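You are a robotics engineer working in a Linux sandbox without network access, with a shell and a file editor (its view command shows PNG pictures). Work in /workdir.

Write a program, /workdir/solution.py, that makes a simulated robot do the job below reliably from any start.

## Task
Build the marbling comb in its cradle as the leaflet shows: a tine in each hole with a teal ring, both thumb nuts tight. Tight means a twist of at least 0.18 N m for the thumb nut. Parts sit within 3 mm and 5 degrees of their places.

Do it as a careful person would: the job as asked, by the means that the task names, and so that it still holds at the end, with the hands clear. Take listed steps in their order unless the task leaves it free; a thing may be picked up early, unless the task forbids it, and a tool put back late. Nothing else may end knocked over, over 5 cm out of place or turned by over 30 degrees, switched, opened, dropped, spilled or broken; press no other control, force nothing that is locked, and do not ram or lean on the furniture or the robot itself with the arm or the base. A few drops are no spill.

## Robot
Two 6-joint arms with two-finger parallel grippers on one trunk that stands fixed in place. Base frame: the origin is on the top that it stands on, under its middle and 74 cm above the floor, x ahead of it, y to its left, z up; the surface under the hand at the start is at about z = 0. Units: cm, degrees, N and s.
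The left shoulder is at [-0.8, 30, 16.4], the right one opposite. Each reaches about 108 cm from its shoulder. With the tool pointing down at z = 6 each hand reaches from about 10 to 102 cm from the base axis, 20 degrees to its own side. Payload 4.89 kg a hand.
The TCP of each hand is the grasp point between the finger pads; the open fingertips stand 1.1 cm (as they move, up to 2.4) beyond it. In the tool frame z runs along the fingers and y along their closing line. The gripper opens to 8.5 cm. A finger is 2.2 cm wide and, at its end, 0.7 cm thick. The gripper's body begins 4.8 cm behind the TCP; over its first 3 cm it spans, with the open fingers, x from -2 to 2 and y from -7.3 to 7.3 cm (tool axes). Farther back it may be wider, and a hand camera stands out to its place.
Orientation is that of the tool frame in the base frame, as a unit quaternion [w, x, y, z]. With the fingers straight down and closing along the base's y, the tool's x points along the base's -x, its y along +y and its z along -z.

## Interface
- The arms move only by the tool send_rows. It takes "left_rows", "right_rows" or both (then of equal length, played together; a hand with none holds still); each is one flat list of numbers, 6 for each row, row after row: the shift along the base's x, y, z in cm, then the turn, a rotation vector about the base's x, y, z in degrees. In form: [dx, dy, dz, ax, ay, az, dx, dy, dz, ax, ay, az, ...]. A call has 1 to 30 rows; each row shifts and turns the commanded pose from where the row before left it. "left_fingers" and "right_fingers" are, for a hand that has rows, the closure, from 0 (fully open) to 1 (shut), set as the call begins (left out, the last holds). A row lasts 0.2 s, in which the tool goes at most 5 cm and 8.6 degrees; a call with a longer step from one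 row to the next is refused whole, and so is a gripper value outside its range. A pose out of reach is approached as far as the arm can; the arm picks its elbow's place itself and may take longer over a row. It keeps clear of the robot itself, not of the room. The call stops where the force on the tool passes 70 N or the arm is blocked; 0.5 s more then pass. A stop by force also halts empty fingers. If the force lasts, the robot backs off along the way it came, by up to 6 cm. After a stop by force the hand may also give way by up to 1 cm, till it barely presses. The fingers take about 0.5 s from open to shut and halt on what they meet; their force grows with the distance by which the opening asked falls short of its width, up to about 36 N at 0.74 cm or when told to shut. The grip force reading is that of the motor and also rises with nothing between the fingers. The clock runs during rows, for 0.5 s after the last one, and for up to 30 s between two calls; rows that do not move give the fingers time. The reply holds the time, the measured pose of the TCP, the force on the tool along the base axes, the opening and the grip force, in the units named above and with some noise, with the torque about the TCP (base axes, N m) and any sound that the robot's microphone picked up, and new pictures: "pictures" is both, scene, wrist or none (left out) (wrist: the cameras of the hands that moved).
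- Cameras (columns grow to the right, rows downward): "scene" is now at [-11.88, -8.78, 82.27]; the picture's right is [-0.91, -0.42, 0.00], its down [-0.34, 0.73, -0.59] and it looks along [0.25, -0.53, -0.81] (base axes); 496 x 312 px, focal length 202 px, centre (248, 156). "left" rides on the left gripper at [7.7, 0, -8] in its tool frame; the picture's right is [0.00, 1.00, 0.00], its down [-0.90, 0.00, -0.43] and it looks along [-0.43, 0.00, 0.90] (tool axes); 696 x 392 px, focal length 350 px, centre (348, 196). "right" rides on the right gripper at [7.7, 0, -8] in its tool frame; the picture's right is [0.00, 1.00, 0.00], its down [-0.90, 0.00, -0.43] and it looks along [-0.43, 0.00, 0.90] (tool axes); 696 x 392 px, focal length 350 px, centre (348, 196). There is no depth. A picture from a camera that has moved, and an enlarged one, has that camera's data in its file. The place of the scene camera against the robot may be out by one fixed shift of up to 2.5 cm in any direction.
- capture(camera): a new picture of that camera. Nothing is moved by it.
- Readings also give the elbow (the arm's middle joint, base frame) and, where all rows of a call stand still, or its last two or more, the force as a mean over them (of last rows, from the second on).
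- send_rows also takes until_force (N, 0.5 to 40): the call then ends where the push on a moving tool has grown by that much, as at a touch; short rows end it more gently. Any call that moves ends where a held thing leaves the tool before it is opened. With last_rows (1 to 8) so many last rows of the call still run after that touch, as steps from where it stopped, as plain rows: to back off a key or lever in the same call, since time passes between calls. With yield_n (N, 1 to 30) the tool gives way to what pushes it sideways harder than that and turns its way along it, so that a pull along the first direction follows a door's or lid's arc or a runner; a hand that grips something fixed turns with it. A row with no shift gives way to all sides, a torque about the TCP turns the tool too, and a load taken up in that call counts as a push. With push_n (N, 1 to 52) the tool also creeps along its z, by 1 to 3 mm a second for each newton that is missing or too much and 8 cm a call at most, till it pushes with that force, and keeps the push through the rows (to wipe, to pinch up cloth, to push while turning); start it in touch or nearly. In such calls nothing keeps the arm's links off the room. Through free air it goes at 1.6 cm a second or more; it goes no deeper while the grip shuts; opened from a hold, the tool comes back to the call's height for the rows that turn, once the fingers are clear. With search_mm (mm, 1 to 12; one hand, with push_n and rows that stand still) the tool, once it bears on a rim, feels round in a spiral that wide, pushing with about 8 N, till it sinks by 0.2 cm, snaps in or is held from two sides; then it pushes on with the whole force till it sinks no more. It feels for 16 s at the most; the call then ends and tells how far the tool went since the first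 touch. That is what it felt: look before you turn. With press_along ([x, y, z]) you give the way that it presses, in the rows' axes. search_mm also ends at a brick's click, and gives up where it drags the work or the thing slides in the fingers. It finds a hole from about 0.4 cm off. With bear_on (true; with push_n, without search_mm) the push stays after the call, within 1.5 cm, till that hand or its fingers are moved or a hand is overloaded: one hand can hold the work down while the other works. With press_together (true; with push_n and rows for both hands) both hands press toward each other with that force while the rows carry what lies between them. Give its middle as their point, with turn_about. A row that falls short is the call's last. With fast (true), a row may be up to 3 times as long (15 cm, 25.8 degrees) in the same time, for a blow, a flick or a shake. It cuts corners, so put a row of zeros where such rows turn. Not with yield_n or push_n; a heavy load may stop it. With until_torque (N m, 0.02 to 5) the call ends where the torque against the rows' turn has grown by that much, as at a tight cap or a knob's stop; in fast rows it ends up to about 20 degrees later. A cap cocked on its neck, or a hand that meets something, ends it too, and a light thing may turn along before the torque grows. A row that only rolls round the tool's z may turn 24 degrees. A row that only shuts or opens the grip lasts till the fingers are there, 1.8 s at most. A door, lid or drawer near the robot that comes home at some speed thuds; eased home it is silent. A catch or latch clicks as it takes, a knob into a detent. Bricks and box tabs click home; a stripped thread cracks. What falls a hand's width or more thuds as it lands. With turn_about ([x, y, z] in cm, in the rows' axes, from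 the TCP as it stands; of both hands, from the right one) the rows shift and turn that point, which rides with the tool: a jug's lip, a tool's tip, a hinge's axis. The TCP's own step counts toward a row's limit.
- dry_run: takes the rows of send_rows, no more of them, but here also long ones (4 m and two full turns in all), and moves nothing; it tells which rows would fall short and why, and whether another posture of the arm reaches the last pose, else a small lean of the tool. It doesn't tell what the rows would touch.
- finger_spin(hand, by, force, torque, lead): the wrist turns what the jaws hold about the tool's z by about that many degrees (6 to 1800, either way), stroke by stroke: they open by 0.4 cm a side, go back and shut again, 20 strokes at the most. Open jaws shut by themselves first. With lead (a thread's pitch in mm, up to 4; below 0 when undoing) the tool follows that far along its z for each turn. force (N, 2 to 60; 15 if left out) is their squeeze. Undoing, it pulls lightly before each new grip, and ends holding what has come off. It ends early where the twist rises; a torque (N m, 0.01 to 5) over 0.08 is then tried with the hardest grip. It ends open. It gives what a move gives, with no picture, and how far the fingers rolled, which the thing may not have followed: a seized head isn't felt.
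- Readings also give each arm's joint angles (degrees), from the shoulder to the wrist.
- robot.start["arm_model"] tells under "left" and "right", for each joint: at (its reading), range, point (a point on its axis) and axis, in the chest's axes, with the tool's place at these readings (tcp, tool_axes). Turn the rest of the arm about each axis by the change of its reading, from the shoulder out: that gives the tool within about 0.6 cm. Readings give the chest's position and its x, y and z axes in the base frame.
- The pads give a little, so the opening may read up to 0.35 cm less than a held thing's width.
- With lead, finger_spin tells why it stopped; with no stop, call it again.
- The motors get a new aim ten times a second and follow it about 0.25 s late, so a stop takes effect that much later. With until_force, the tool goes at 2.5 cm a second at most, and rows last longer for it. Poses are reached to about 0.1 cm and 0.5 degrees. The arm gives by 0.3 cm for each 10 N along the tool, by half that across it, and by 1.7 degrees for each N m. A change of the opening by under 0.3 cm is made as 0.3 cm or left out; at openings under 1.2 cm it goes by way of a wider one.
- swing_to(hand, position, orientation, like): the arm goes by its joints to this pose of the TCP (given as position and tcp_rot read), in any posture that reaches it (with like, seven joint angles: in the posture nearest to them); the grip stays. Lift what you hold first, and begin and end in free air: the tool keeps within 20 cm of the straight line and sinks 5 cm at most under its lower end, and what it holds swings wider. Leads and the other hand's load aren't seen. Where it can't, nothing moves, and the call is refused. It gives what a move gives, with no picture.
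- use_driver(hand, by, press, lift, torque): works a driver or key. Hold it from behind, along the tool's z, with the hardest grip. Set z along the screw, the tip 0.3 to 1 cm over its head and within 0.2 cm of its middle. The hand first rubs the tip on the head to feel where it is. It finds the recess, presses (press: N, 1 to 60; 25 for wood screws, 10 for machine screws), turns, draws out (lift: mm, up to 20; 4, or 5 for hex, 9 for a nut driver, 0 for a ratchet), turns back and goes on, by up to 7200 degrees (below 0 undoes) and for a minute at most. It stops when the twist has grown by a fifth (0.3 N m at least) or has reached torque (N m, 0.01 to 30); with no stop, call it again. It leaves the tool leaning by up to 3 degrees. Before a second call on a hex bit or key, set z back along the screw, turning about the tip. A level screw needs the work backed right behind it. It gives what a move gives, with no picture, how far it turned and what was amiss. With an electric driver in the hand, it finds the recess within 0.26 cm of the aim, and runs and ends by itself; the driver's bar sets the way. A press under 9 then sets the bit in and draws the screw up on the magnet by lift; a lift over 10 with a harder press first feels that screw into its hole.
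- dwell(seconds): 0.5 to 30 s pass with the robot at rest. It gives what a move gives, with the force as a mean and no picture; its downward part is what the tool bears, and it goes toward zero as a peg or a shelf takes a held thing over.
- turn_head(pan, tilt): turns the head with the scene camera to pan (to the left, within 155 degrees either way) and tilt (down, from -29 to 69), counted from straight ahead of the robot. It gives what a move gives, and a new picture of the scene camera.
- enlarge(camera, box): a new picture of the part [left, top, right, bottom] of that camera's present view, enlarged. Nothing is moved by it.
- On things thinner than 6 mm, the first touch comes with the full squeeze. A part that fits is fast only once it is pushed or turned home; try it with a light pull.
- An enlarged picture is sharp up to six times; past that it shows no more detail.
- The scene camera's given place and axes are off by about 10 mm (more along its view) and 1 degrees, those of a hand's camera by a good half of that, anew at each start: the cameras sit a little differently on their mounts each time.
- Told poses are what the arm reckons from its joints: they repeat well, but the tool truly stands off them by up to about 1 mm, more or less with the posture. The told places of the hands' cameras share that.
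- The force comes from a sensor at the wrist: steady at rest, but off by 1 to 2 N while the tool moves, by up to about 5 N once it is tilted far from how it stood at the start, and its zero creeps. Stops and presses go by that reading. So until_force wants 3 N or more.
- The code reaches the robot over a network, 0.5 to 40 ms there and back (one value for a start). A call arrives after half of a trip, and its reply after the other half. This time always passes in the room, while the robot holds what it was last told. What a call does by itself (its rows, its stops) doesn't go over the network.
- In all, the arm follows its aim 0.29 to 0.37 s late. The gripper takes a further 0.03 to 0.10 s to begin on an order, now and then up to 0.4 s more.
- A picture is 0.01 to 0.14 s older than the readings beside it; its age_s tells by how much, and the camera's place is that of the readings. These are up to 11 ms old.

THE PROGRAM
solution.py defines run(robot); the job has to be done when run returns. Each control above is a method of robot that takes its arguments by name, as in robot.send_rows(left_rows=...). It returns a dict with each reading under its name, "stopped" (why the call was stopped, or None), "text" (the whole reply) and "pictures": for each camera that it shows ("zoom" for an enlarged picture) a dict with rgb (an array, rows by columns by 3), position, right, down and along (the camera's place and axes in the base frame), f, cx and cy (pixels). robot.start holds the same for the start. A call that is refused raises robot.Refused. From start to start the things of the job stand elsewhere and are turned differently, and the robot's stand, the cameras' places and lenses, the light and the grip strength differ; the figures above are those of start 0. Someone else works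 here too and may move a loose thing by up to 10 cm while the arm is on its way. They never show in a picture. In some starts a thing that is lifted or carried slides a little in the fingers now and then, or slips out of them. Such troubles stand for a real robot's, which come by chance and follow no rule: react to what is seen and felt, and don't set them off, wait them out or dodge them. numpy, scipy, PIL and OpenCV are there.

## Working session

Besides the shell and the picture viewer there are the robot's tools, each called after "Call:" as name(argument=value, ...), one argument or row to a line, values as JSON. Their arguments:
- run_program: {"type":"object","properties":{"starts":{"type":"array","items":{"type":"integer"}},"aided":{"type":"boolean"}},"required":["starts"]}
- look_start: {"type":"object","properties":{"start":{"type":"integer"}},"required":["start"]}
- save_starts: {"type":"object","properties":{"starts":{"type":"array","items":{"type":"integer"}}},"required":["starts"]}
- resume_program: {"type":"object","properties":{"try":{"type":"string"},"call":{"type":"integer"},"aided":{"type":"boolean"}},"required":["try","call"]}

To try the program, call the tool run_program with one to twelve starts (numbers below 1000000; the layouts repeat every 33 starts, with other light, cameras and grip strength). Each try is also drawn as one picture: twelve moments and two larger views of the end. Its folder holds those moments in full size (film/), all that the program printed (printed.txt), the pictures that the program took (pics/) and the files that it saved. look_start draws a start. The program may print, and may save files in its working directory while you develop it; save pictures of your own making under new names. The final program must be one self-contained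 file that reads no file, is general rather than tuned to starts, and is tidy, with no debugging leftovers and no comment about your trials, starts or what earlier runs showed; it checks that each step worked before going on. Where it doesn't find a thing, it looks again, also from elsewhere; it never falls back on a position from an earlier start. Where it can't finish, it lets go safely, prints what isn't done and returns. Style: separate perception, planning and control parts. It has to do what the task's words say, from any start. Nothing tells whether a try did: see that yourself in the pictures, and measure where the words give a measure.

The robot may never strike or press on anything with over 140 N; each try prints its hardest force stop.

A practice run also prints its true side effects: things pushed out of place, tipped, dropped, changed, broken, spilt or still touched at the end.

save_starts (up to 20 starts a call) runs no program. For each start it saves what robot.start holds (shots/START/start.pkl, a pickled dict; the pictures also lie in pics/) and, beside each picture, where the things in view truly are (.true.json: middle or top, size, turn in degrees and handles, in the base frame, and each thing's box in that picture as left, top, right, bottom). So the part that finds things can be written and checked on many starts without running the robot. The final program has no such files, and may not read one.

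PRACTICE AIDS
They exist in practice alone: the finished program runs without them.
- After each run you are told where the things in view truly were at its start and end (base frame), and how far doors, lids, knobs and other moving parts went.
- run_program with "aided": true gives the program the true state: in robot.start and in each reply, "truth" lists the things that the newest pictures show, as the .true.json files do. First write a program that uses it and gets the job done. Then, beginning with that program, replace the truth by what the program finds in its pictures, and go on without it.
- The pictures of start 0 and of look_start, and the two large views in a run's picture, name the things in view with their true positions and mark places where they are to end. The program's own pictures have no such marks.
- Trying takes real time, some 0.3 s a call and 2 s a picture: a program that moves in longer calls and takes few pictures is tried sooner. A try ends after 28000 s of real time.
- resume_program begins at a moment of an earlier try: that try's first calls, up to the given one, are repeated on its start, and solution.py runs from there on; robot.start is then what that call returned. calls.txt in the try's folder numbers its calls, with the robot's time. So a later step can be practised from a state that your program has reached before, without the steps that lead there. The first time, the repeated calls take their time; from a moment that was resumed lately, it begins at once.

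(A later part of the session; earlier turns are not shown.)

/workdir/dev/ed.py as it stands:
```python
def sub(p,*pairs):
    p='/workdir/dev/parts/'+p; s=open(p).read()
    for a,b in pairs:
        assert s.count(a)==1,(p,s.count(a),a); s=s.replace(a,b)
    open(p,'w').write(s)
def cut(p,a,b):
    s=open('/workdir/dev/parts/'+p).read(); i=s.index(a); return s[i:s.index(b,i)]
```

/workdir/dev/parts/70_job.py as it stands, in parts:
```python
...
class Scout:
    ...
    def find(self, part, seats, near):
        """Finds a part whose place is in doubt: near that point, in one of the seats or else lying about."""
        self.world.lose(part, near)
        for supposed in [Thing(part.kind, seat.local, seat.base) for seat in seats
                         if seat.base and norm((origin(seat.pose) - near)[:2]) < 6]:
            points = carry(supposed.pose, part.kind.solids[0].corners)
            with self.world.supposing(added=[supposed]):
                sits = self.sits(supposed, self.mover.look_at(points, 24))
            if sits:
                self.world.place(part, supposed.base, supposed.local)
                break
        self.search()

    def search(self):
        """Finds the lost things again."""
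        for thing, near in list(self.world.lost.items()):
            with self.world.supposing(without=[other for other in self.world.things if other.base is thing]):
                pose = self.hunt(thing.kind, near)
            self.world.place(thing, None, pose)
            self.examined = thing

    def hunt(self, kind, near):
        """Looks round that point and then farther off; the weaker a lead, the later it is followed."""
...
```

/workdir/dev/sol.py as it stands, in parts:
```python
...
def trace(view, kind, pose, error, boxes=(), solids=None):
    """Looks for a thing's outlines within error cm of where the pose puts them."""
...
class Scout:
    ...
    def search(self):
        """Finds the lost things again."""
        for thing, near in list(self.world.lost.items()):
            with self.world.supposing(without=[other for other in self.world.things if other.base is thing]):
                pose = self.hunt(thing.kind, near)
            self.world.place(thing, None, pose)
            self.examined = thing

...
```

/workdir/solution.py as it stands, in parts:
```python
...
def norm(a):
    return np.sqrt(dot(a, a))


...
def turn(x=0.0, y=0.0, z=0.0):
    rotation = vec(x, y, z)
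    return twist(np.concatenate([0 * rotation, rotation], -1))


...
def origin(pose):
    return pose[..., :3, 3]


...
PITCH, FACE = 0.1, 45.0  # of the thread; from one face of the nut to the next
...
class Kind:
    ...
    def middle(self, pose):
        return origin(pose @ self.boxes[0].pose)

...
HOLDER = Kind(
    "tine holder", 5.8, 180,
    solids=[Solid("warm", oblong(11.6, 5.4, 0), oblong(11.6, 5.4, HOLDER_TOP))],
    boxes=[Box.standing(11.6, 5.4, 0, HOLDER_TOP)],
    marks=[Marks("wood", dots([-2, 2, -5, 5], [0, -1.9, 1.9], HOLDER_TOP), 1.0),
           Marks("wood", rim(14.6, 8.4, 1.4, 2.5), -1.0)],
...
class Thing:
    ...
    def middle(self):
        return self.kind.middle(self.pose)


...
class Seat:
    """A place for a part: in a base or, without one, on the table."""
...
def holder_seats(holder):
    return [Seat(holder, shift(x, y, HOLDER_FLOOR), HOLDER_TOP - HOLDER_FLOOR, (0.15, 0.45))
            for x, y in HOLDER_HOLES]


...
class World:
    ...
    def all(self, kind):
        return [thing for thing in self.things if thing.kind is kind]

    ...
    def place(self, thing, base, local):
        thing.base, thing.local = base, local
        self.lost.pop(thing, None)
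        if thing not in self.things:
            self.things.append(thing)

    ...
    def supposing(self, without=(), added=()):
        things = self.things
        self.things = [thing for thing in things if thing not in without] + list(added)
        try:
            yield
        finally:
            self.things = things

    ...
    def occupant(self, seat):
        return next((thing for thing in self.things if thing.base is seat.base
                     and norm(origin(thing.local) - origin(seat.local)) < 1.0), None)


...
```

```bash
cd /workdir/dev; cat parts/47_locate.py; grep -n "def strokes" -A60 parts/50_planning.py
```

```text
def leads(view, kind, things):
    """Rough poses, each with its score, at which a picture may show a thing: on the table or on top of another."""
    boxes = [box for thing in things for box in thing.boxes()]
    found = Painting(view, kind, boxes).proposals(8)
    for box in [box for box in boxes if 2 < box.half[0] * box.half[1] < 100 and tilt_of(box.pose) < 10]:
        z = box.pose[2, 3] + box.half[2]
        found += Painting(view, kind, boxes, z).proposals(
            2, lambda seeds: box.distance(seeds * [1, 1, 0] + z * UP) < (kind.size if kind.period else 1.0))
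    return [(pose, score) for pose, score in found if not in_conflict(kind, pose, view, things)]


def match_tine(views, close_ups, guess, spread, boxes):
    """Fits a loose tine.  Its shank mirrors the room and has no steady outline, so the paints have to vouch for it."""
    paintings = [Painting(view, TINE, boxes, origin(guess @ inverse(LYING))[2]) for view in views]
    pose = match_paints(paintings, guess, spread)
    head, shank, *clutter = np.mean([list(painting.shares(pose @ inverse(LYING))) for painting in paintings], 0)
    edges = fit(close_ups, TINE, pose, 0.25, spread * [0.4, 0.4, 0.4, 0, 0, 0] + 1e-3, boxes, solids=TINE.solids[:1])
    print("   tine shown", np.round([head, shank, *clutter, edges.shown], 2))
    return replace(edges, pose=edges.pose if edges.shown > 0.7 else pose, shown=min(head, shank) - 0.4 * sum(clutter))


def slide(views, close_ups, kind, guess, boxes):
    """Fits a loose thing that may only have slid and turned on what it lies on."""
    if kind is TINE and tilt_of(guess) < 170:
        return match_tine(views, close_ups, guess, np.array([0.6, 0.6, 0, 0, 0, 7]), boxes)
    return fit(close_ups, kind, guess, 0.6, ON_TABLE / 5, boxes)


def refit(view, kind, pose, boxes):
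    """A loose thing's pose, if the picture shows it about where that pose puts it."""
    found = slide([view], [view], kind, pose, boxes)
    print("   refit", kind.name, round(found.shown, 2), round(found.in_view, 2), step_between(pose, found.pose).round(2))
    return found.pose if found.shown >= (0.35 if kind is TINE else 0.7) and found.in_view >= 0.25 else None


def tumble(views, close_ups, kind, guess, boxes):
    """Fits of a thing that may lie in any way near the guess."""
    if kind is TINE:
        return [match_tine(views, close_ups, guess, np.array([0.6, 0.6, 0.7, 9, 9, 9]), boxes)]
    paintings = [Painting(view, kind, boxes, guess[2, 3]) for view in views]
    pose = match_paints(paintings, guess, np.array([0.6, 0.6, 0.7, 4, 4, 4]) * np.repeat([1, kind.period > 0], 3))
    starts = pose @ shift(z=kind.marks[0].points[0, 2] - 0.3) @ kind.tumbles @ shift(*-kind.middle(np.eye(4)))
    error, freedom = min(kind.size / 3, 1.3), ANY_WAY * [1, 1, 1, 3, 3, 3]
    return [fit(close_ups, kind, start, error, freedom, boxes) for start in starts]


def laid_down(kind, pose, tilt):
    """The nearest pose with that tilt in which the thing lies on the table."""
    heading = turn(z=np.degrees(np.arctan2(pose[1, 2], pose[0, 2])))
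    spin = yaw_of(inverse(heading @ turn(y=tilt_of(pose))) @ pose) if kind.period else 0.0
    turned = heading @ turn(y=tilt) @ turn(z=spin)
    pose = shift(*kind.middle(pose) - kind.middle(turned)) @ turned
    return shift(z=-kind.lowest(pose)) @ pose


def one_by_one(found, boxes):
    """A fit as each of its pictures bears it out alone, since the camera's place is a little off for each."""
    if found.kind is TINE:
        return found
    fits = [fit([t.view], found.kind, found.pose, 0.15, JUST_SHIFTED, boxes) for t in found.traces]
    weights = [t.telling.sum() + 1e-6 for t in found.traces]
    return replace(found, shown=np.average([f.shown for f in fits], weights=weights))


def locate(views, close_ups, kind, guess, boxes):
    """A thing's pose near the guess, if these pictures from several sides agree on one.

    It is taken to lie flat on the table, unless another pose fits far better, or a little and has a prop.
    """
    def merit(found):
        agreeing = np.concatenate([t.agrees(found.pose) for t in found.traces] + [[0]]).mean() * (kind.period > 0)
        return (found.shown + 0.3 * agreeing) * min(found.in_view / 0.5, 1) * (kind.lowest(found.pose) > -0.5)

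    def best_of(fits):
        return max((one_by_one(found, boxes) for found in fits), key=merit)

    free = best_of(tumble(views, close_ups, kind, guess, boxes))
    twins = free.pose @ kind.boxes[0].pose @ turn(x=[0, 180] if kind.period else [0]) @ inverse(kind.boxes[0].pose)
    laid = best_of(slide(views, close_ups, kind, laid_down(kind, pose, tilt), boxes)
                   for pose, tilt in product(twins, kind.tilts))
    centres, radii = kind.rods.moved(free.pose).spheres()
    propped = min((box.distance(centres) - radii).min() for box in boxes) < 0.3 and (
        abs(tilt_of(free.pose) - tilt_of(laid.pose)) > 5 or kind.lowest(free.pose) > 0.4)
    best = free if merit(free) > merit(laid) + (0.02 if propped else 0.2) else laid
    print("   laid", round(merit(free), 2), round(tilt_of(free.pose)), round(merit(laid), 2), round(tilt_of(laid.pose)), propped, round(best.shown, 2), round(best.in_view, 2))
    if best.shown < kind.chance or best.in_view < 0.4:
        return None
    return shift(z=max(0.0, -kind.lowest(best.pose))) @ best.pose
466:    def strokes(self, seat):
467-        """Ways to turn a nut clockwise on that stud, the best first."""
468-        (holds, costs), strokes = grips(NUT.holds[0], to_carry=False), []
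469-        down = shift(*origin(seat.pose) + (NUT_DOWN - seat.local[2, 3]) * UP)
470-        axes, held = turn(z=-np.arange(0, 360, STEP)) @ holds[:, None], inverse(holds[:, None])
471-        for side in SIDES:
472-            with self.world.supposing(without=[self.world.occupant(seat)]):
473-                turning, coming = (self.strain(side, NUT.holds[0], down @ axes, held, NUT_CATCH, back)
474-                                   for back in (0.0, STAND_OFF))
475-            joints = ARMS[side].joints(down @ axes)
476-            smooth = np.nan_to_num(swing(joints, np.roll(joints, 1, 1)), nan=99) < 15
477-            worst = turning
478-            for count, arc in enumerate(np.arange(STEP, STROKES[-1] + 1, STEP), 1):
479-                worst = np.maximum(worst, np.roll(np.where(smooth, turning, np.inf), -count, 1))
480-                totals = (np.maximum(worst, np.roll(coming, -(count // 2), 1)) + 0.3 * costs[:, None]
481-                          + 300 / arc + 2 * (arc < FACE))
482-                strokes += [Stroke(totals[g, t], side, axes[g, t], arc) for g, t in enumerate(totals.argmin(1))
483-                            if arc in STROKES and np.isfinite(totals[g, t])]
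484-        return sorted(strokes, key=lambda stroke: stroke.cost)
485-
486-
```

```bash
cd /workdir/dev; sed -n 222,412p parts/70_job.py; cat parts/46_checks.py
```

```text
            except Failure:
                return None
            close_ups.append(self.body.magnify(views[-1].side, views[-1], np.concatenate([points - 1, points + 1])))
            if len(views) > 1 and (pose := locate(views, close_ups, kind, guess, self.world.boxes())) is not None:
                print("   located", kind.middle(pose).round(2), round(tilt_of(pose), 1))
                return None if all(in_conflict(kind, pose, view, self.world.things) for view in views) else pose
            again = [lead for lead in leads(views[-1], kind, self.world.things)
                     if norm(kind.middle(lead[0]) - kind.middle(guess)) < 2 + kind.size / 3]
            if not again and len(views) > 1:
                return None
            guess = max(again, key=lambda lead: lead[1], default=[guess])[0]
        return None


class Carrier:
    """Takes parts and puts them in their seats."""

    def __init__(self, body, world, planner, mover, scout):
        self.body, self.world, self.planner, self.mover, self.scout = body, world, planner, mover, scout

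    def bring(self, part, seat):
        """Gets the part into the seat, by way of a stop-over if need be."""
        patience = STOP_OVER_COST
        for _ in range(8):
            if self.world.occupant(seat) is part:
                return
            self.clear_way(part)
            if self.carry(part, self.planner.options(part, seat, patience)):
                patience = np.inf
        raise Failure(f"the {part.kind.name} could not be put in its place")

    def clear_way(self, part):
        """Makes room for a hand at the part: loose things are moved aside, or a tine is drawn into the open."""
        for _ in range(5):
            if self.planner.can_take(part, part.kind.holds):
                return
            for thing in self.planner.blockers(part):
                if moves := self.planner.stop_overs(thing, [Seat(None, thing.pose)]):
                    self.carry(thing, moves)
                    break
            else:
                if not (part.kind is TINE and part.base is None and self.drag(part)):
                    return

    def drag(self, tine):
        """Tells whether a hand could get to the tine; it is then looked for anew."""
        body = self.body
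        for drag in self.planner.drags(tine)[:12]:
            side, end = drag.side, shift(*drag.way) @ drag.tool
            self.mover.prepare(side)
            body.set_fingers(side, 0)
            if self.mover.go(self.mover.empty(side), ARMS[side].joints(drag.tool @ shift(z=-STAND_OFF)),
                             [drag.tool, end, end @ shift(z=-STAND_OFF)]):
                break
        else:
            return False
        print(f"{body.state['time']:.0f} drag", side, round(drag.cost, 1), tine.middle().round(1), drag.way.round(1), round(tilt_of(drag.tool)))
        self.planner.dragged.append(drag)
        try:
            if not body.glide(side, drag.tool, 0.3, until_force=5):
                body.settle(side, drag.tool, 0.1)
                body.lower(side, shift(z=-1.0) @ drag.tool, 0.6, 3.0)
            body.glide(side, shift(*drag.way) @ body.pose(side), 0.08, until_force=14)
        except Dropped:  # it was only ever under the fingers
            pass
        body.glide(side, shift(z=0.5) @ body.pose(side) @ shift(z=-STAND_OFF), 0.3)
        self.mover.prepare(side, TINE.holds[0].opening)
        self.scout.find(tine, [], tine.middle() + drag.way / 2)
        return True

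    def carry(self, part, moves):
        """Makes the first of the moves that the robot can make, and tells whether it went as planned.

        If not, the part is left lying and the world knows where.
        """
        for move in moves:
            if self.approach(part, move):
                break
            self.planner.failed.append((part, move))
        else:
            raise Failure(f"no hand can carry the {part.kind.name}")
        print(f"{self.body.state['time']:.0f} carry", part.kind.name, move.side, part.kind.holds.index(move.hold), round(move.cost, 1), origin(part.pose).round(1), origin(move.seat.pose).round(1))
        rig, source = Rig(move.side, move.hold.width, move.hold), Seat(part.base, part.local)
        try:
            self.take(part, rig, move.grip)
            self.put(part, rig, move.seat)
            self.let_go(rig)
        except Failure as failure:
            print(f"Trying again, as {failure}.")
            if not isinstance(failure, (Dropped, Moved)):
                self.planner.failed.append((part, move))
            self.recover(part, rig, [move.seat, source])
            return False
        if not self.scout.sits(part, self.body.look(rig.side)):
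            self.scout.find(part, [Seat(part.base, part.local)], part.middle())
        return True

    def recover(self, part, rig, seats):
        """Empties the hand and finds the part, which may have fallen into one of the seats."""
        if self.body.holds(rig.side, rig.hold):
            self.put_away(part, rig)
        near = origin(self.body.pose(rig.side))
        self.let_go(rig)
        if part in self.world.things:
            self.scout.search()
            seats, near = [Seat(part.base, part.local)], part.middle()
        self.scout.find(part, seats, near)

    def put_away(self, part, rig):
        """Sets the held part down in a free place on the table, lying at rest or else as it was taken."""
        near = origin(self.body.pose(rig.side))
        seats = self.planner.table_seats(part, near) + self.planner.table_seats(part, near, [rig.hold.lie])
        for seat in islice((seat for seat in seats if self.planner.puts(rig, seat)), 4):
            try:
                return self.put(part, rig, seat)
            except Dropped:
                return
            except Failure as failure:
                print(f"Trying elsewhere, as {failure}.")
        tool = self.body.pose(rig.side)
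        self.body.glide(rig.side, shift(z=-tool[2, 3]) @ tool, 0.1, until_force=5)

    def let_go(self, rig):
        self.body.set_fingers(rig.side, rig.hold.opening)
        self.body.glide(rig.side, self.body.pose(rig.side) @ shift(z=-STAND_OFF), 0.3)

    def approach(self, part, move):
        """Goes to the stand-off over the part, if the robot confirms both ends of the move."""
        side, seat, arm = move.side, move.seat, ARMS[move.side]
        self.mover.prepare(side, move.hold.opening)
        with self.world.supposing(without=[part]):
            places = self.planner.puts(Rig(side, move.hold.width, move.hold, inverse(move.grip)), seat)[:2]
        for tool in [shift(z=fall) @ seat.pose @ turned @ move.grip for turned, fall in places]:
            route = self.planner.route(self.mover.empty(side), arm.joints(shift(z=seat.depth + HOVER) @ tool))
            if route is not None and self.body.can_follow(side, route, [tool, tool @ shift(z=-STAND_OFF)]):
                tool = part.pose @ move.grip
                return self.mover.go(self.mover.empty(side), arm.joints(tool @ shift(z=-STAND_OFF)),
                                     [tool, shift(z=self.planner.way_out(part)[0]) @ tool])
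            print("   put not confirmed", route is None, self.body.state["text"][:250])
        return False

    def take(self, part, rig, grip):
        body, side, kind = self.body, rig.side, part.kind
        for back in (5.0, 0.0):
            view = body.look(side)
            self.scout.confirm(part.base or part, view)
            pose = self.scout.as_seen([view], Seat(part.base, part.local), part.pose)
            if kind is TINE and part.base and shows_tine(view, pose, self.scout.others(part)) is False:
                raise Failure("the tine did not show in its holder")
            tool = pose @ grip
            touched = body.glide(side, tool @ shift(z=-back), 0.3, **({} if back else {"until_force": 7}))
            if touched and norm(origin(body.pose(side)) - origin(tool)) > 0.3:
                raise Failure(f"the fingers met something on their way to the {kind.name}")
        self.scout.examined = None
        body.settle(side, shift(z=0.12) @ body.pose(side) if touched else tool)
        if rig.hold.low:
            body.lower(side, shift(z=-0.6) @ tool, 0.0, 3.0)
        body.set_fingers(side, 0)
        if not body.holds(side, rig.hold):
            raise Failure(f"the fingers missed the {kind.name}")
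        rig.held = inverse(body.pose(side)) @ pose
        self.world.lose(part, part.middle())
        rise, back = self.planner.way_out(part)
        body.glide(side, shift(z=rise) @ body.pose(side), 0.25)
        if back:
            body.glide(side, body.pose(side) @ shift(z=-back), 0.25)

    def sight(self, rig, seat=None, seat_pose=None):
        """Looks where the part sits in the fingers; given a seat, also gives where that is."""
        body, side, kind = self.body, rig.side, rig.kind
        if not body.holds(side, rig.hold):
            raise Dropped(f"the {kind.name} slipped from the {side} hand")
        if not rig.hold.usual:
            return seat_pose
        views, tool = [body.look(side)], body.pose(side)
        if not kind.period:
            points = [kind.corners(tool @ rig.held)] + ([carry(seat_pose, circle(1.2, seat.depth))] if seat else [])
            views.append(body.magnify(side, views[0], np.concatenate(points)))
        found = fit_held(views[-1], kind, tool, rig.held)
        print("   held", round(found.shown, 2), round(found.in_view, 2), (step_between(rig.held, inverse(tool) @ found.pose)).round(2))
        if found.shown > 0.5:
            rig.held = inverse(tool) @ found.pose
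        return self.scout.as_seen(views, seat, seat_pose, Thing(kind, tool @ rig.held).boxes()) if seat else seat_pose

    def hover(self, rig, seat):
        """Brings the held part over its seat; gives its turn and fall there, and the seat's pose as seen."""
        arm = ARMS[rig.side]
        for turned, fall in self.planner.puts(rig, seat)[:8]:
            down = shift(z=fall) @ seat.pose @ turned
            over = shift(z=seat.depth + HOVER) @ down
            beside = [shift(z=4) @ over @ shift(y=y) for y in (6, -6) if rig.kind.period and seat.base]
def ringed_holes(view, spine):
    """The holes that have a teal ring, or None if the picture does not tell for every hole."""
    rings = np.array([carry(spine.pose, circle(0.52, SPINE_TOP, x, y, 12)) for x, y in HOLES])
    seen = view.sees(rings)
    teal = (view.sample(view.paint("teal"), view.project(rings)) * seen).sum(1) / np.maximum(seen.sum(1), 1)
    if (seen.mean(1) < 0.5).any() or (np.abs(teal - 0.3) < 0.1).any():
        return None
    return [hole for hole, share in zip(HOLES, teal) if share > 0.3]


def shows_tine(view, pose, boxes):
    """Whether a tine's bare metal head shows where that pose puts it; None if the place is out of sight."""
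    inside = np.concatenate([circle(0.3, z, count=8) for z in (SHANK + 0.3, TINE_TOP)])
    if view.sees(carry(pose, inside), boxes).mean() < 0.7:
        return None
    head = fit([view], TINE, pose, 0.25, np.array([0.12, 0.12, 0.1, 0.5, 0.5, 1e-3]), boxes, shift(), TINE.solids[:1])
    pixels = view.project(carry(head.pose, inside))
    grey, light = view.sample(view.paint("grey"), pixels).mean(), view.sample(view.light, pixels).mean()
    print("   tine?", round(head.shown, 2), round(grey, 2), round(light, 2))
    return grey > 0.6 and head.shown + min(abs(light), 0.3) > 0.6


def fit_held(view, kind, tool, held):
    """Where a held part sits in the fingers: about as before, or else slid and swivelled between the pads."""
    across = unit(held[1, :3] * [1, 1, 0])
    pivot = frame(np.stack([np.cross(across, UP), across, UP], 1), carry(inverse(held), [PADS])[0])

    def attempt(slip, error, freedom):
        found = fit([view], kind, tool @ held @ pivot @ slip @ inverse(pivot), error, freedom, pivot=pivot)
        if kind in (TINE, BAR):  # one stretch of them looks like another, but for the tine's tip and the bar's holes
            x, y, z = np.abs(found.traces[0].points.T)
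            landmark = found.traces[0].agrees(found.pose)[z < 0.4 if kind is TINE else (x > 9.5) & (y < 1)]
            found.shown *= 0.7 + 0.3 * landmark.sum() / max(len(landmark), 1)
        return found

    for aslant in {TINE: (0, 3, -3), NUT: (0,)}.get(kind, ()):
        snug = attempt(turn(x=aslant), 0.25, AS_GRIPPED)
        change = step_between(tool @ held @ pivot @ turn(x=aslant), snug.pose @ pivot)
        if snug.shown > 0.8 and norm(change[:3]) < 0.3 and norm(change[3:]) < 3.5:
            return snug
    best = attempt(np.eye(4), 0.8 if kind.period else 0.3, SLID)
    if best.shown < 0.8:
        x, z, swivel = grid((-0.5, 0, 0.5), (-0.4, 0.2) if kind.period else (0,), (-16, -10, -4, 4, 10, 16))
        fits = [best] + [attempt(slip, 0.4, SLID) for slip in shift(x, 0, z) @ turn(y=swivel)]
        best = max(fits, key=lambda f: (f.shown + 0.08 * (f is fits[0])) * min(f.in_view, fits[0].in_view))
    return best
```

```bash
cd /workdir/dev; sed -n 1,342p parts/30_parts.py
```

```text
# =============================================================================
# Parts
# =============================================================================

SEAT_HEIGHT, GUIDE_HEIGHT = 4.8, 1.0  # the cradle bears the spine at this height, between guides
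SPINE_TOP, BAR_TOP = 1.4, 1.2
STUD_X, STUD_TOP = 10.4, 4.8
SHANK, HEAD, TINE_TOP = 4.8, 5.3, 5.8
LYING_TILT = 6.5  # of a tine that lies on its tip and its head
HOLDER_FLOOR, HOLDER_TOP = 0.4, 2.8
NUT_TOP = 1.4
NUT_CATCH = 0.6  # how far a nut slips over its stud before the thread begins
BAR_SEAT = SPINE_TOP + TINE_TOP - SHANK  # the bar lies on the tines' heads
NUT_DOWN = BAR_SEAT + BAR_TOP
PITCH, FACE = 0.1, 45.0  # of the thread; from one face of the nut to the next
HOLES = [(x, y) for x in np.arange(-7.5, 8, 3) for y in (-0.9, 0.9)]
HOLDER_HOLES = [(x, 0.0) for x in (-4.0, 0.0, 4.0)]
STUDS = (-STUD_X, STUD_X)


def oblong(length, width, z, x=0.0, y=0.0):
    return vec(x + length / 2 * np.array([1, 1, -1, -1]), y + width / 2 * np.array([1, -1, -1, 1]), z)


def circle(radius, z, x=0.0, y=0.0, count=24):
    angles = np.arange(count) * 2 * np.pi / count
    return vec(x + radius * np.cos(angles), y + radius * np.sin(angles), z)


def dots(xs, ys, z):
    return vec(*grid(xs, ys), z)


def rim(length, width, z, spacing):
    """Points round an oblong."""
    xs, ys = (np.linspace(-size / 2, size / 2, int(size / spacing) + 2) for size in (length, width))
    return np.concatenate([dots(xs[1:-1], ys[[0, -1]], z), dots(xs[[0, -1]], ys, z)])


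class Solid:
    """A convex piece or a flat mark whose outline is looked for in pictures.

    The cue names what sets it off from what lies around it; a telling outline has to show.
    Some pieces stand out only once the thing is tilted.
    """

    def __init__(self, cue, *layers, telling=True, from_tilt=0.0):
        self.cue, self.corners, self.telling, self.from_tilt = cue, np.concatenate(layers), telling, from_tilt
        self.flat = len(layers) == 1


@dataclass
class Marks:
    """Points of a thing at rest that have a paint (weight over 0), or beside it that have not (below 0)."""

    paint: str
    points: np.ndarray
    weight: float


@dataclass(eq=False)
class Hold:
    """A way to have a part between the pads, reckoned for the part in that pose on the table."""

    width: float
    opening: float
    lowest: float  # height of the fingertips
    offsets: tuple  # along the table's x
    leans: tuple = (0, 12, -12, 22, -22, 32, -32, 42, -42, 52)
    lie: np.ndarray = field(default_factory=shift)
    asides: tuple = (0,)  # along the table's y, on which the fingers close
    kind: "Kind" = None

    @property
    def usual(self):
        return self is self.kind.holds[0]

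    @property
    def low(self):
        """Whether the part lies so low that the pads ride up over it, unless they reach right down to the table."""
        return self.lowest < 0.2


@dataclass(eq=False)
class Kind:
    name: str
    size: float  # half its length
    period: float  # it looks the same after a turn by this much; 0 if it is round
    solids: list
    boxes: list
    marks: list = field(default_factory=list)
    rest: np.ndarray = field(default_factory=shift)  # its pose as it lies on the table
    chance: float = 0.72  # a picture may bear out so much of its outlines by chance
    holds: tuple = ()  # the usual one, then those for a part that has fallen
    rods: Capsules = None  # its rough shape, if it is loose
    touch: float = 0.0  # a push that tells that it has met something
    tumbles: np.ndarray = field(default_factory=lambda: shift(z=[0.0]))  # how it may be turned after a fall
    tilts: tuple = (0,)  # those in which it can lie on the table by itself
    halfway: np.ndarray = ()  # poses to leave it in on the table, if one hold cannot turn it the right way up

    def __post_init__(self):
        for hold in self.holds:
            hold.kind = self

    def headings(self, step):
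        """The ways that it can be turned as it lies on the table."""
        return np.arange(0, 360 if tilt_of(self.rest) > 1 else self.period or step, step)

    def steady(self, pose):
        return np.abs(tilt_of(pose) - np.array(self.tilts)).min() < 10

    def middle(self, pose):
        return origin(pose @ self.boxes[0].pose)

    def corners(self, pose):
        return carry(pose, np.concatenate([solid.corners for solid in self.solids]))

    def lowest(self, pose):
        return self.corners(pose)[:, 2].min()


def plank_rods(z):
    return [((-11.4, y, z), (11.4, y, z), z + 0.1) for y in (-1.35, 0, 1.35)]


def on_edge(thickness):
    return shift(0, thickness / 2, 2) @ turn(x=90)


PLANK_DOTS = [0, -3, 3, -6, 6, -9, 9, -11.3, 11.3], [0, -1.2, 1.2]
PLANK_TUMBLES = turn(x=[0, 30, -30, 60, -60, 90, -90, 115, -115, 180])
TIPPED = shift(y=[-2, 2]) @ turn(x=[45, -45]) @ shift(y=[2, -2])  # let go from here, a plank settles the right way up
UPSIDE_DOWN, ON_RIM = shift(z=NUT_TOP) @ turn(y=180), shift(-0.87, 0, 1.3) @ turn(y=90)
LYING = shift(z=0.655) @ turn(y=LYING_TILT - 90) @ turn(z=180) @ shift(z=-HEAD)
ON_HEAD = shift(z=TINE_TOP) @ turn(y=180)
STEEP, SLANTING = (0, 20, -20), (0, 22, -22, 35, -35, 44, -44, 54)

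SPINE = Kind(
    "spine", 12.0, 180,
    solids=[Solid("warm", oblong(24, 4, 0), oblong(24, 4, SPINE_TOP))]
    + [Solid("dark", circle(0.22, SPINE_TOP, x, y), telling=False) for x, y in HOLES]
    + [Solid("cool", circle(0.74, SPINE_TOP, x, y), telling=False) for x, y in HOLES]
    + [Solid("cool", circle(0.3, SPINE_TOP, x), circle(0.3, STUD_TOP - 0.15, x), circle(0.18, STUD_TOP, x),
             telling=False) for x in STUDS],
    boxes=[Box.standing(24, 4, 0, SPINE_TOP)] + [Box.standing(0.6, 0.6, SPINE_TOP, STUD_TOP, x) for x in STUDS],
    marks=[Marks("wood", dots(*PLANK_DOTS, SPINE_TOP), 1.0), Marks("wood", rim(26.4, 6.4, 0.7, 3), -1.0),
           Marks("teal", vec(*np.transpose(HOLES), SPINE_TOP), 1.0)],
    holds=(Hold(4.0, 5.6, 0.25, (0, -2.5, 2.5)),
           Hold(SPINE_TOP, 3.2, 2.3, (0, -3, 3, -6, 6), STEEP, on_edge(SPINE_TOP)),
           Hold(0.6, 2.4, SPINE_TOP + 0.4, (0,), STEEP, turn(z=90) @ shift(x=STUD_X))),
    rods=Capsules.of(plank_rods(SPINE_TOP / 2) + [((x, 0, SPINE_TOP), (x, 0, STUD_TOP - 0.3), 0.4) for x in STUDS]),
    touch=12.0, tumbles=PLANK_TUMBLES, tilts=(0, 90, 118.6), halfway=TIPPED)

BAR = Kind(
    "handle bar", 12.0, 180,
    solids=[Solid("warm", oblong(24, 4, 0), oblong(24, 4, BAR_TOP)),
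            Solid("any", oblong(10.8, 2.2, BAR_TOP), oblong(10.8, 2.2, 3.3), oblong(10.2, 1.6, 3.6),
                  telling=False, from_tilt=40)]
    + [Solid("dark", circle(0.36, BAR_TOP, x), telling=False) for x in STUDS],
    boxes=[Box.standing(24, 4, 0, BAR_TOP), Box.standing(10.8, 2.2, BAR_TOP, 3.6)],
    marks=[Marks("walnut", dots(*PLANK_DOTS, BAR_TOP), 1.0), Marks("walnut", rim(26.4, 6.4, 0.6, 3), -1.0)],
    holds=(Hold(2.2, 4.2, BAR_TOP + 0.4, (0, -2, 2, -3.6, 3.6)), Hold(3.6, 5.2, 2.0, (0, -3, 3), STEEP, on_edge(3.6))),
    rods=Capsules.of(plank_rods(BAR_TOP / 2) + [((-4.4, 0, 2.5), (4.4, 0, 2.5), 1.2)]),
    touch=8.0, tumbles=PLANK_TUMBLES, tilts=(0, 90, 110.5), halfway=TIPPED)

NUT = Kind(
    "thumb nut", 1.3, 0,
    solids=[Solid("golden", circle(1.21, 0.35), circle(1.3, 0.45), circle(1.3, NUT_TOP - 0.1), circle(1.21, NUT_TOP)),
            Solid("dark", circle(0.34, NUT_TOP)), Solid("dark", circle(0.34, 0)),
            Solid("any", circle(0.65, 0), circle(0.65, 0.2), telling=False)],
    boxes=[Box.standing(2.5, 2.5, 0, NUT_TOP)],
    marks=[Marks("brass", circle(0.8, 1.0, count=8), 1.0), Marks("brass", circle(2.4, 0.7, count=10), -1.0)],
    holds=(Hold(2.6, 3.8, 0.25, (0,)), Hold(2.6, 3.8, 0.22, (0,), SLANTING, UPSIDE_DOWN),
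           Hold(2.6, 3.8, 0.4, (0, -0.45, 0.45), SLANTING, ON_RIM)),
    rods=Capsules.of([((0, 0, 0.7), (0, 0, 0.7), 1.4)]), touch=6.0,
    tumbles=np.concatenate([turn(y=[0, 180])]
                           + [turn(z=np.arange(0, 360, 45)) @ turn(y=tilt) for tilt in (45, 90, 135)]),
    tilts=(0, 90, 180), halfway=turn(z=np.arange(0, 360, 30)) @ ON_RIM)

TINE = Kind(
    "tine", 2.9, 0,
    solids=[Solid("any", circle(0.6, SHANK), circle(0.6, TINE_TOP - 0.1), circle(0.5, TINE_TOP)),
            Solid("any", circle(0.08, 0), circle(0.2, 0.5), circle(0.2, SHANK)),
            Solid("any", circle(0.51, TINE_TOP), telling=False)],
    boxes=[Box.standing(1.15, 1.15, SHANK, TINE_TOP), Box.standing(0.4, 0.4, 0, SHANK)],
    marks=[Marks("gleam", dots([0, -0.3, 0.4], [0, -0.25, 0.25], 1.2), 0.5),
           Marks("wire", np.linspace((1.0, 0, 0.55), (4.8, 0, 0.15), 9), 0.5),
           Marks("wire", np.concatenate([dots([1.5, 2.5, 3.5, 4.5], [-0.8, 0.8], 0.2),
                                         dots([6.0, 6.7], [0], 0.1)]), -0.5),
           Marks("gleam", circle(1.25, 0.6, count=10)[1:], -0.5)],
    rest=LYING,
    holds=(Hold(1.2, 2.4, SHANK - 0.1, (0,)), Hold(1.2, 2.2, 0.25, (0, -0.6, 0.6), STEEP, LYING),
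           Hold(0.4, 1.35, 0.19, (2.0, 2.8, 3.5, 4.2), STEEP, LYING, (0, -0.22, 0.22)),
           Hold(0.4, 2.4, 3.3, (0,), STEEP, ON_HEAD)),
    rods=Capsules.of([((0, 0, 0.3), (0, 0, HEAD), 0.4)]), touch=4.0, tilts=(90 - LYING_TILT, 180),
    halfway=shift(z=[0.55]) @ turn(y=-120) @ shift(z=-TINE_TOP))

HOLDER = Kind(
    "tine holder", 5.8, 180,
    solids=[Solid("warm", oblong(11.6, 5.4, 0), oblong(11.6, 5.4, HOLDER_TOP))],
    boxes=[Box.standing(11.6, 5.4, 0, HOLDER_TOP)],
    marks=[Marks("wood", dots([-2, 2, -5, 5], [0, -1.9, 1.9], HOLDER_TOP), 1.0),
           Marks("wood", rim(14.6, 8.4, 1.4, 2.5), -1.0)],
    rods=Capsules.of([((-4.4, y, 1.4), (4.4, y, 1.4), 1.4) for y in (-1.3, 1.3)]))

GUIDES = [guide for s in (-1, 1) for guide in (
    (0.8, 5.8, s * 12.45, 0), (2.8, 0.8, s * 10.6, -2.45), (2.8, 0.8, s * 10.6, 2.45))]
CRADLE = Kind(
    "cradle", 14.5, 180,
    solids=[Solid("dark", oblong(28.95, 8, 0), oblong(28.95, 8, 0.95))]
    + [Solid("cool", oblong(length, width, SEAT_HEIGHT, x, y), oblong(length, width, SEAT_HEIGHT + 0.55, x, y),
             oblong(length - 0.5, width - 0.5, SEAT_HEIGHT + GUIDE_HEIGHT, x, y)) for length, width, x, y in GUIDES]
    + [Solid("light", circle(0.36, 1.0, x, y), telling=False) for x in (-13.72, 13.72) for y in (-3, 3)],
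    boxes=[Box.standing(29, 8, 0, 1.0)] + [Box.standing(3.6, 5.8, 1.0, SEAT_HEIGHT, x) for x in (-11.05, 11.05)]
    + [Box.standing(length, width, SEAT_HEIGHT, SEAT_HEIGHT + GUIDE_HEIGHT, x, y) for length, width, x, y in GUIDES],
    marks=[Marks("slate", dots([0, -4, 4, -8, 8, -13, 13], [0, -3, 3], 1.0), 1.0),
           Marks("slate", rim(32, 11, 0.4, 4), -1.0),
           Marks("blue", np.concatenate([dots([-12.45, 12.45], [-2, 0, 2], 5.4),
                                         dots([-11.2, -10, 10, 11.2], [-2.45, 2.45], 5.4)]), 1.0)])


def on_board(*points):
    """Points of the leaflet's page, from the middle of its foot."""
    return carry(BOARD, vec(*np.transpose(points), 0))


BOARD = shift(y=-9.9) @ turn(x=60)
LEAFLET = Kind(
    "leaflet", 21.0, 360,
    solids=[Solid("paper", on_board((-21, 0.7), (21, 0.7), (21, 30.7), (-21, 30.7)), telling=False),
            Solid("dark", on_board((5.8, 5.1), (19.6, 5.1), (19.6, 8.9), (5.8, 8.9))),
            Solid("dark", on_board((-9.4, 7), (2.8, 4), (4.3, 6.3), (3, 8.9), (-0.1, 10.2), (-4.8, 11.1), (-8, 10.6))),
            Solid("dark", on_board((-19.6, 20.6), (-11.5, 18.7), (-10.6, 20.3), (-11.4, 21.4), (-19, 22.8)),
                  telling=False)],
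    boxes=[Box.standing(42, 30.7, -4, 0, y=15.35).moved(BOARD), Box.standing(42, 10.6, 0, 15, y=4.4)],
    marks=[Marks("ink", on_board((10, 7), (15, 7), (6.8, 7), (18.6, 7), (12.5, 5.9), (12.5, 8.1), (-7.5, 7.4),
                                 (-4, 6.7), (1.5, 5.4), (-2.5, 9.5), (-18.3, 21.2), (-15, 20.4), (-12, 20)), 1.0),
           Marks("ink", on_board((8, 3), (13, 3), (18, 3), (8, 11), (13, 11), (18, 11), (-7, 4), (-2, 3), (2, 12),
                                 (-5, 13), (-11, 8), (-17, 17), (-12, 16.5), (-14, 24), (3, 16), (12, 16)), -1.0)],
    chance=0.6)


@dataclass(eq=False)
class Thing:
    """Something on the table; it moves along with the thing that it sits in."""

    kind: Kind
    local: np.ndarray
    base: "Thing" = None

    @property
    def pose(self):
        return self.local if self.base is None else self.base.pose @ self.local

    def put(self, pose):
        self.local = pose if self.base is None else inverse(self.base.pose) @ pose

    def boxes(self):
        return [box.moved(self.pose) for box in self.kind.boxes]

    def middle(self):
        return self.kind.middle(self.pose)


@dataclass
class Seat:
    """A place for a part: in a base or, without one, on the table."""

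    base: Thing
    local: np.ndarray
    depth: float = 0.0  # how far the part sinks into it
    falls: tuple = (0.0,)  # the last of that way, which it may go by itself where the fingers have no room
    cost: float = 0.0  # of lying so close to other things

    @property
    def pose(self):
        return self.local if self.base is None else self.base.pose @ self.local


def holder_seats(holder):
    return [Seat(holder, shift(x, y, HOLDER_FLOOR), HOLDER_TOP - HOLDER_FLOOR, (0.15, 0.45))
            for x, y in HOLDER_HOLES]


def spine_seat(cradle):
    return Seat(cradle, shift(z=SEAT_HEIGHT), GUIDE_HEIGHT)


def tine_seats(spine, holes):
    return [Seat(spine, shift(x, y, SPINE_TOP - SHANK), SHANK, (0.45, 0.95, 1.35)) for x, y in holes]


def bar_seat(spine):
    return Seat(spine, shift(z=BAR_SEAT), STUD_TOP - BAR_SEAT)


def nut_seats(spine):
    return [Seat(spine, shift(x, 0, STUD_TOP - NUT_CATCH), NUT_CATCH) for x in STUDS]


class World:
    """What is known to stand on the table."""

    def __init__(self):
        self.things = []
        self.lost = {}  # things that are not where they were, and near which point they were last
        self.bare = ()  # points, 1 cm apart, at which nothing unknown stands: among the things, and also round them

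    def all(self, kind):
        return [thing for thing in self.things if thing.kind is kind]

    def boxes(self, but=()):
        return [box for thing in self.things if thing not in but for box in thing.boxes()]

    def lose(self, thing, near):
        self.things = [other for other in self.things if other is not thing]
        self.lost[thing] = near

    def place(self, thing, base, local):
        thing.base, thing.local = base, local
        self.lost.pop(thing, None)
        if thing not in self.things:
            self.things.append(thing)

    @contextmanager
    def supposing(self, without=(), added=()):
        things = self.things
        self.things = [thing for thing in things if thing not in without] + list(added)
        try:
            yield
        finally:
            self.things = things

    def supposing_built(self, parts):
        """The world with these parts in the place of those of their kinds."""
        return self.supposing([thing for part in parts for thing in self.all(part.kind)], parts)

    def occupant(self, seat):
        return next((thing for thing in self.things if thing.base is seat.base
                     and norm(origin(thing.local) - origin(seat.local)) < 1.0), None)
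```

```bash
cd /workdir/runs; python3 - <<'E'
import glob,re
n=bad=0
for f in sorted(glob.glob('06[5-9]_*/trace.txt')+glob.glob('070_*/trace.txt')):
    L=[l.strip() for l in open(f) if '##' in l]
    for i,l in enumerate(L):
        if 'tine?' in l and i>1 and 'refit tine holder' in L[i-2]:
            a=[float(x) for x in l.split('tine?')[1].split()]
            n+=1
            if not (a[1]>0.6 and a[0]+min(abs(a[2]),0.3)>0.6): bad+=1; print(f,a)
print(n,bad)
# refit scores
import collections
S=collections.defaultdict(list)
for f in sorted(glob.glob('06[0-9]_*/trace.txt')+glob.glob('070_*/trace.txt')):
    for l in open(f):
        m=re.search(r'refit ([a-z ]+) ([\d.]+) ([\d.]+) \[(.*)\]',l)
        if m and float(m.group(2))<0.8 and m.group(1)!='tine': print(f[:13],m.group(1),m.group(2),m.group(3),m.group(4))
E
```

```text
070_start607/trace.txt [0.0, 0.0, -0.04]
070_start607/trace.txt [0.14, 0.0, -0.05]
688 2
065_start497/ handle bar 0.0 1.0 -0.3  -0.09  0.    0.    0.   -1.37
065_start497/ spine 0.61 0.99 -0.21  0.05 -0.    0.    0.    0.07
065_start497/ spine 0.65 0.99 -0.1   0.06 -0.    0.    0.    0.23
065_start497/ spine 0.58 0.99 -0.14  0.07 -0.    0.    0.    0.25
065_start497/ tine holder 0.77 0.95 -0.02  0.02 -0.   -0.   -0.    0.22
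065_start497/ tine holder 0.78 0.94  0.18 -0.05 -0.    0.    0.   -0.24
065_start497/ tine holder 0.79 0.93 -0.01  0.04 -0.   -0.   -0.   -0.16
065_start497/ thumb nut 0.77 0.81 -0.03 -0.07 -0.    0.   -0.    0.  
065_start498/ thumb nut 0.75 0.8 -0.01  0.   -0.   -0.   -0.    0.  
065_start498/ thumb nut 0.0 0.77  0.  0.  0. -0. -0.  0.
065_start500/ tine holder 0.64 1.0  0.05  0.02 -0.    0.   -0.    0.14
065_start504/ handle bar 0.77 0.96 -0.02 -0.12  0.   -0.    0.    0.02
065_start504/ thumb nut 0.0 0.84 0. 0. 0. 0. 0. 0.
065_start505/ tine holder 0.78 0.91 -0.02  0.02 -0.   -0.   -0.   -0.05
065_start505/ tine holder 0.79 0.88 -0.01 -0.02 -0.   -0.   -0.    0.17
065_start505/ tine holder 0.76 0.95  0.04  0.02 -0.   -0.   -0.   -0.02
065_start507/ tine holder 0.79 0.99  0.03  0.03 -0.    0.   -0.    0.38
065_start507/ handle bar 0.75 0.84  0.03 -0.02 -0.    0.   -0.   -0.03
066_start508/ thumb nut 0.76 0.8 -0.06  0.04 -0.   -0.    0.   -0.  
066_start510/ tine holder 0.75 0.88  0.05  0.01 -0.    0.   -0.    0.07
066_start512/ thumb nut 0.77 0.81  0.04  0.03 -0.    0.    0.    0.  
066_start514/ tine holder 0.76 0.84  0.01  0.04  0.   -0.   -0.    0.1 
066_start514/ thumb nut 0.79 0.82 -0.06 -0.03 -0.    0.    0.   -0.  
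066_start515/ tine holder 0.79 0.88  0.01  0.04 -0.   -0.    0.    0.02
066_start518/ tine holder 0.76 0.88 -0.06  0.04 -0.   -0.   -0.   -0.12
067_start520/ handle bar 0.56 0.87  0.01  0.03  0.   -0.    0.    0.02
067_start520/ handle bar 0.5 0.88  0.19 -0.02 -0.    0.   -0.   -0.08
067_start520/ tine holder 0.72 1.0 -0.03 -0.1  -0.   -0.   -0.    0.19
067_start520/ tine holder 0.73 0.95 -0.    0.02 -0.   -0.   -0.   -0.2 
067_start520/ thumb nut 0.77 0.8 -0.04  0.21 -0.    0.    0.    0.  
067_start521/ thumb nut 0.78 0.8 -0.05 -0.04 -0.   -0.    0.    0.  
067_start522/ thumb nut 0.79 0.82  0.04 -0.08 -0.    0.    0.   -0.  
067_start524/ handle bar 0.1 0.8  0.02 -0.   -0.   -0.    0.   -0.59
067_start525/ tine holder 0.79 0.95  0.15  0.06 -0.   -0.   -0.   -0.04
067_start525/ tine holder 0.76 1.0  0.01 -0.01 -0.    0.   -0.    0.04
067_start528/ thumb nut 0.0 0.84  0.  0. -0. -0.  0.  0.
067_start528/ thumb nut 0.75 0.83  0.04  0.04 -0.    0.   -0.    0.  
067_start528/ thumb nut 0.79 0.81  0.01 -0.11 -0.   -0.    0.    0.  
067_start537/ thumb nut 0.7 0.82 -0.01 -0.02 -0.    0.    0.   -0.  
067_start548/ spine 0.5 0.84  0.    0.02 -0.    0.   -0.   -0.05
067_start548/ handle bar 0.71 1.0  0.12 -0.13 -0.    0.   -0.   -0.13
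069_start543/ tine holder 0.77 0.83 -0.05  0.07 -0.    0.   -0.    0.01
069_start543/ tine holder 0.76 0.89 -0.02 -0.02 -0.   -0.    0.    0.15
069_start543/ tine holder 0.78 0.91  0.01 -0.01 -0.   -0.   -0.   -0.05
069_start561/ thumb nut 0.74 0.83 -0.07 -0.   -0.   -0.    0.    1.14
069_start561/ thumb nut 0.72 0.91  0.04  0.04 -0.    0.   -0.   -0.38
069_start561/ thumb nut 0.74 0.83  0.01 -0.04 -0.   -0.    0.    0.48
069_start570/ tine holder 0.74 0.86 -0.02 -0.05 -0.   -0.   -0.   -0.04
069_start582/ handle bar 0.77 1.0 -0.23  0.15 -0.   -0.   -0.   -0.2 
069_start582/ thumb nut 0.0 0.82 0. 0. 0. 0. 0. 0.
069_start582/ tine holder 0.63 1.0  0.06 -0.14 -0.    0.   -0.    0.76
069_start588/ handle bar 0.0 0.88 0. 0. 0. 0. 0. 0.
069_start591/ handle bar 0.01 0.8  0.23 -0.12  0.    0.    0.   -0.86
070_start595/ spine 0.69 0.81 -0.02  0.01 -0.    0.   -0.   -0.04
070_start595/ tine holder 0.79 1.0  0.02 -0.02 -0.    0.    0.    0.03
070_start604/ tine holder 0.77 1.0 -0.02 -0.04 -0.    0.   -0.    0.29
070_start604/ thumb nut 0.75 0.8  0.07  0.07 -0.   -0.    0.    0.  
070_start607/ tine holder 0.67 1.0  0.01 -0.06 -0.   -0.   -0.    0.37
070_start613/ handle bar 0.29 0.95 0.32 0.64 0.   0.   0.   0.04
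070_start616/ handle bar 0.02 0.93  0.15 -0.11 -0.   -0.    0.    1.28
070_start616/ handle bar 0.78 1.0 -0.02  0.   -0.   -0.    0.   -0.03
070_start619/ handle bar 0.5 0.85 -0.01 -0.02 -0.    0.   -0.   -0.03
070_start619/ handle bar 0.0 0.86 -0.23  0.02  0.    0.   -0.   -0.04
070_start619/ thumb nut 0.74 0.8  0.01  0.   -0.   -0.    0.    0.  
070_start622/ tine holder 0.68 1.0 -0.01 -0.02 -0.    0.   -0.   -0.1 
070_start622/ tine holder 0.53 0.96  0.02 -0.02 -0.    0.   -0.    0.06
070_start625/ tine holder 0.75 0.86 -0.01  0.26 -0.    0.    0.    0.45
070_start625/ tine holder 0.76 0.85  0.04 -0.02 -0.    0.   -0.   -0.07
```

```bash
cd /workdir/dev; grep -n "def strain" -A28 parts/50_planning.py; cd ../runs; grep -h " screw " 06[5-9]_*/trace.txt 070_*/trace.txt | awk '{print $(NF-1), $NF}' | sort -n | uniq -c | sort -k2,2n -k3,3n | awk '{printf "%s:%s x%s; ", $2,$3,$1}'
```

```text
280:    def strain(self, side, hold, tools, held, rise, stand_off=STAND_OFF):
281-        """What it costs to work at each pose of the tool; infinite where it cannot be done.
282-
283-        The empty hand needs its stand-off behind the pose, the loaded one a rise above it.
284-        A wrist that comes down far from the job's things might meet something else, which costs dear.
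285-        """
286-        arm, idle, (low, high) = ARMS[side], self.idle(side), self.sweep(side)
287-        joints = arm.joints(np.stack([tools, tools @ shift(z=-stand_off), shift(z=rise) @ tools]))
288-        with np.errstate(invalid="ignore"):
289-            fine = ((swing(joints[:1], joints) < 45) & (joints[..., 0] > low) & (joints[..., 0] < high)).all(0)
290-        room = np.full(tools.shape[:-2] + (4,), np.inf)
291-        for stage, loaded in zip(joints, (False, False, True)):
292-            load = (hold, np.broadcast_to(held, tools.shape)[fine]) if loaded else ()
293-            room[fine] = np.minimum(room[fine], self.room(Rig(side, hold.opening, *load), stage[fine], idle))
294-            fine &= (room >= CLOSE).all(-1)
295-        cost = 6 * np.clip(1 - room[..., 0] / 3.2, 0, 1) ** 2 + 2 * np.clip(1 - room[..., 1] / 0.6, 0, 1) ** 2
296-        if fine.any():
297-            wrist_height = self.height(arm.links(joints[:, fine])[arm.WRIST]).min(0) + LOW_FLOOR
298-            cost[fine] += (np.maximum(4 - wrist_height, 0) / 4) ** 2
299-        return np.where(fine, cost, np.inf)
300-
301-    def ways(self, side, hold, pose, rise):
302-        """What it costs to hold a part at that pose, for each of the hold's grips and the part's turns."""
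303-        key = (side, hold, rise, np.array([pose] + [thing.pose for thing in self.world.things]).tobytes())
304-        if key not in self.known:
305-            tools = grips(hold)[0][:, None]
306-            self.known[key] = self.strain(side, hold, pose @ turns(hold.kind) @ tools, inverse(tools), rise)
307-        return self.known[key]
308-
37.5:12.4 x1; 37.5:12.5 x1; 37.5:12.6 x2; 45.0:7.3 x2; 45.0:7.4 x16; 45.0:7.8 x2; 45.0:7.9 x60; 45.0:8.0 x26; 45.0:12.4 x2; 45.0:12.6 x2; 45.0:12.7 x2; 45.0:12.9 x4; 90.0:6.5 x1; 90.0:6.7 x1; 90.0:6.9 x2; 135.0:2.6 x12; 180.0:2.0 x113; 180.0:2.6 x2; 
```

```bash
cd /workdir/dev; cp -r parts parts_bak_070; grep -n "^STROKES\|^STEP" parts/*.py; python3 - <<'E'
from ed import *
sub('70_job.py',
('''            with self.world.supposing(without=[other for other in self.world.things if other.base is thing]):
                pose = self.hunt(thing.kind, near)
            self.world.place(thing, None, pose)
''','''            load = [other for other in self.world.things if other.base is thing]
            with self.world.supposing(without=load):
                pose = self.hunt(thing.kind, near)
            if load and pose[:3, 0] @ thing.pose[:3, 0] < 0:  # its two ends look alike; it has hardly been turned round
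                pose = pose @ turn(z=180)
            self.world.place(thing, None, pose)
'''),
('''            seats, near = [Seat(part.base, part.local)], part.middle()
        self.scout.find(part, seats, near)
''','''            seats, near = [Seat(part.base, part.local)], part.middle()
            if part.base in self.world.all(HOLDER):
                seats += [seat for seat in holder_seats(part.base) if not self.world.occupant(seat)]
        self.scout.find(part, seats, near)
'''),
('''norm((origin(seat.pose) - near)[:2]) < 6]''','''norm((origin(seat.pose) - near)[:2]) < 9]'''))
sub('46_checks.py',('''    return grey > 0.6 and head.shown + min(abs(light), 0.3) > 0.6''','''    return bool(grey > 0.6 and head.shown + min(abs(light), 0.3) > 0.6)'''))
sub('47_locate.py',('best.in_view < 0.4:','best.in_view < 0.35:'))
sub('50_planning.py',('''                totals = (np.maximum(worst, np.roll(coming, -(count // 2), 1)) + 0.3 * costs[:, None]
                          + 300 / arc + 2 * (arc < FACE))
''','''                strain = np.maximum(worst, np.roll(coming, -(count // 2), 1)) * (1.7 if arc > FACE else 1.0)
                totals = strain + 0.3 * costs[:, None] + 300 / arc + 2 * (arc < FACE)
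'''))
E
python3 final.py; python3 -m pyflakes ../solution.py 2>&1 | head; cat mk.sh; ls x_*.py
```

```text
parts/50_planning.py:20:STEP = 7.5  # a nut is turned by whole numbers of this angle
parts/50_planning.py:21:STROKES = (30, 37.5, FACE, 2 * FACE, 3 * FACE, 4 * FACE)  # whole faces keep the pads flat on the nut
2650 lines; longest 120
['print(f"Trying again, as {failure}.")', 'print(f"Trying elsewhere, as {failure}.")', 'print(f"A step failed, as {failure}.")', 'print(f"The {side} arm is not at rest, as {failure}.")', 'print(f"Not done: {\', \'.join(left)}." if left else "The comb is built and both nuts are tight.")']
python3.13: No module named pyflakes
#!/bin/sh
cd /workdir/dev; sh build.sh; (cat sol.py; echo; echo "OPTIONS = dict($1)"; cat hook.py) > ../solution.py; python3 -m py_compile ../solution.py
x_drop.py
x_jam.py
x_nut.py
x_resume.py
x_slip.py
```

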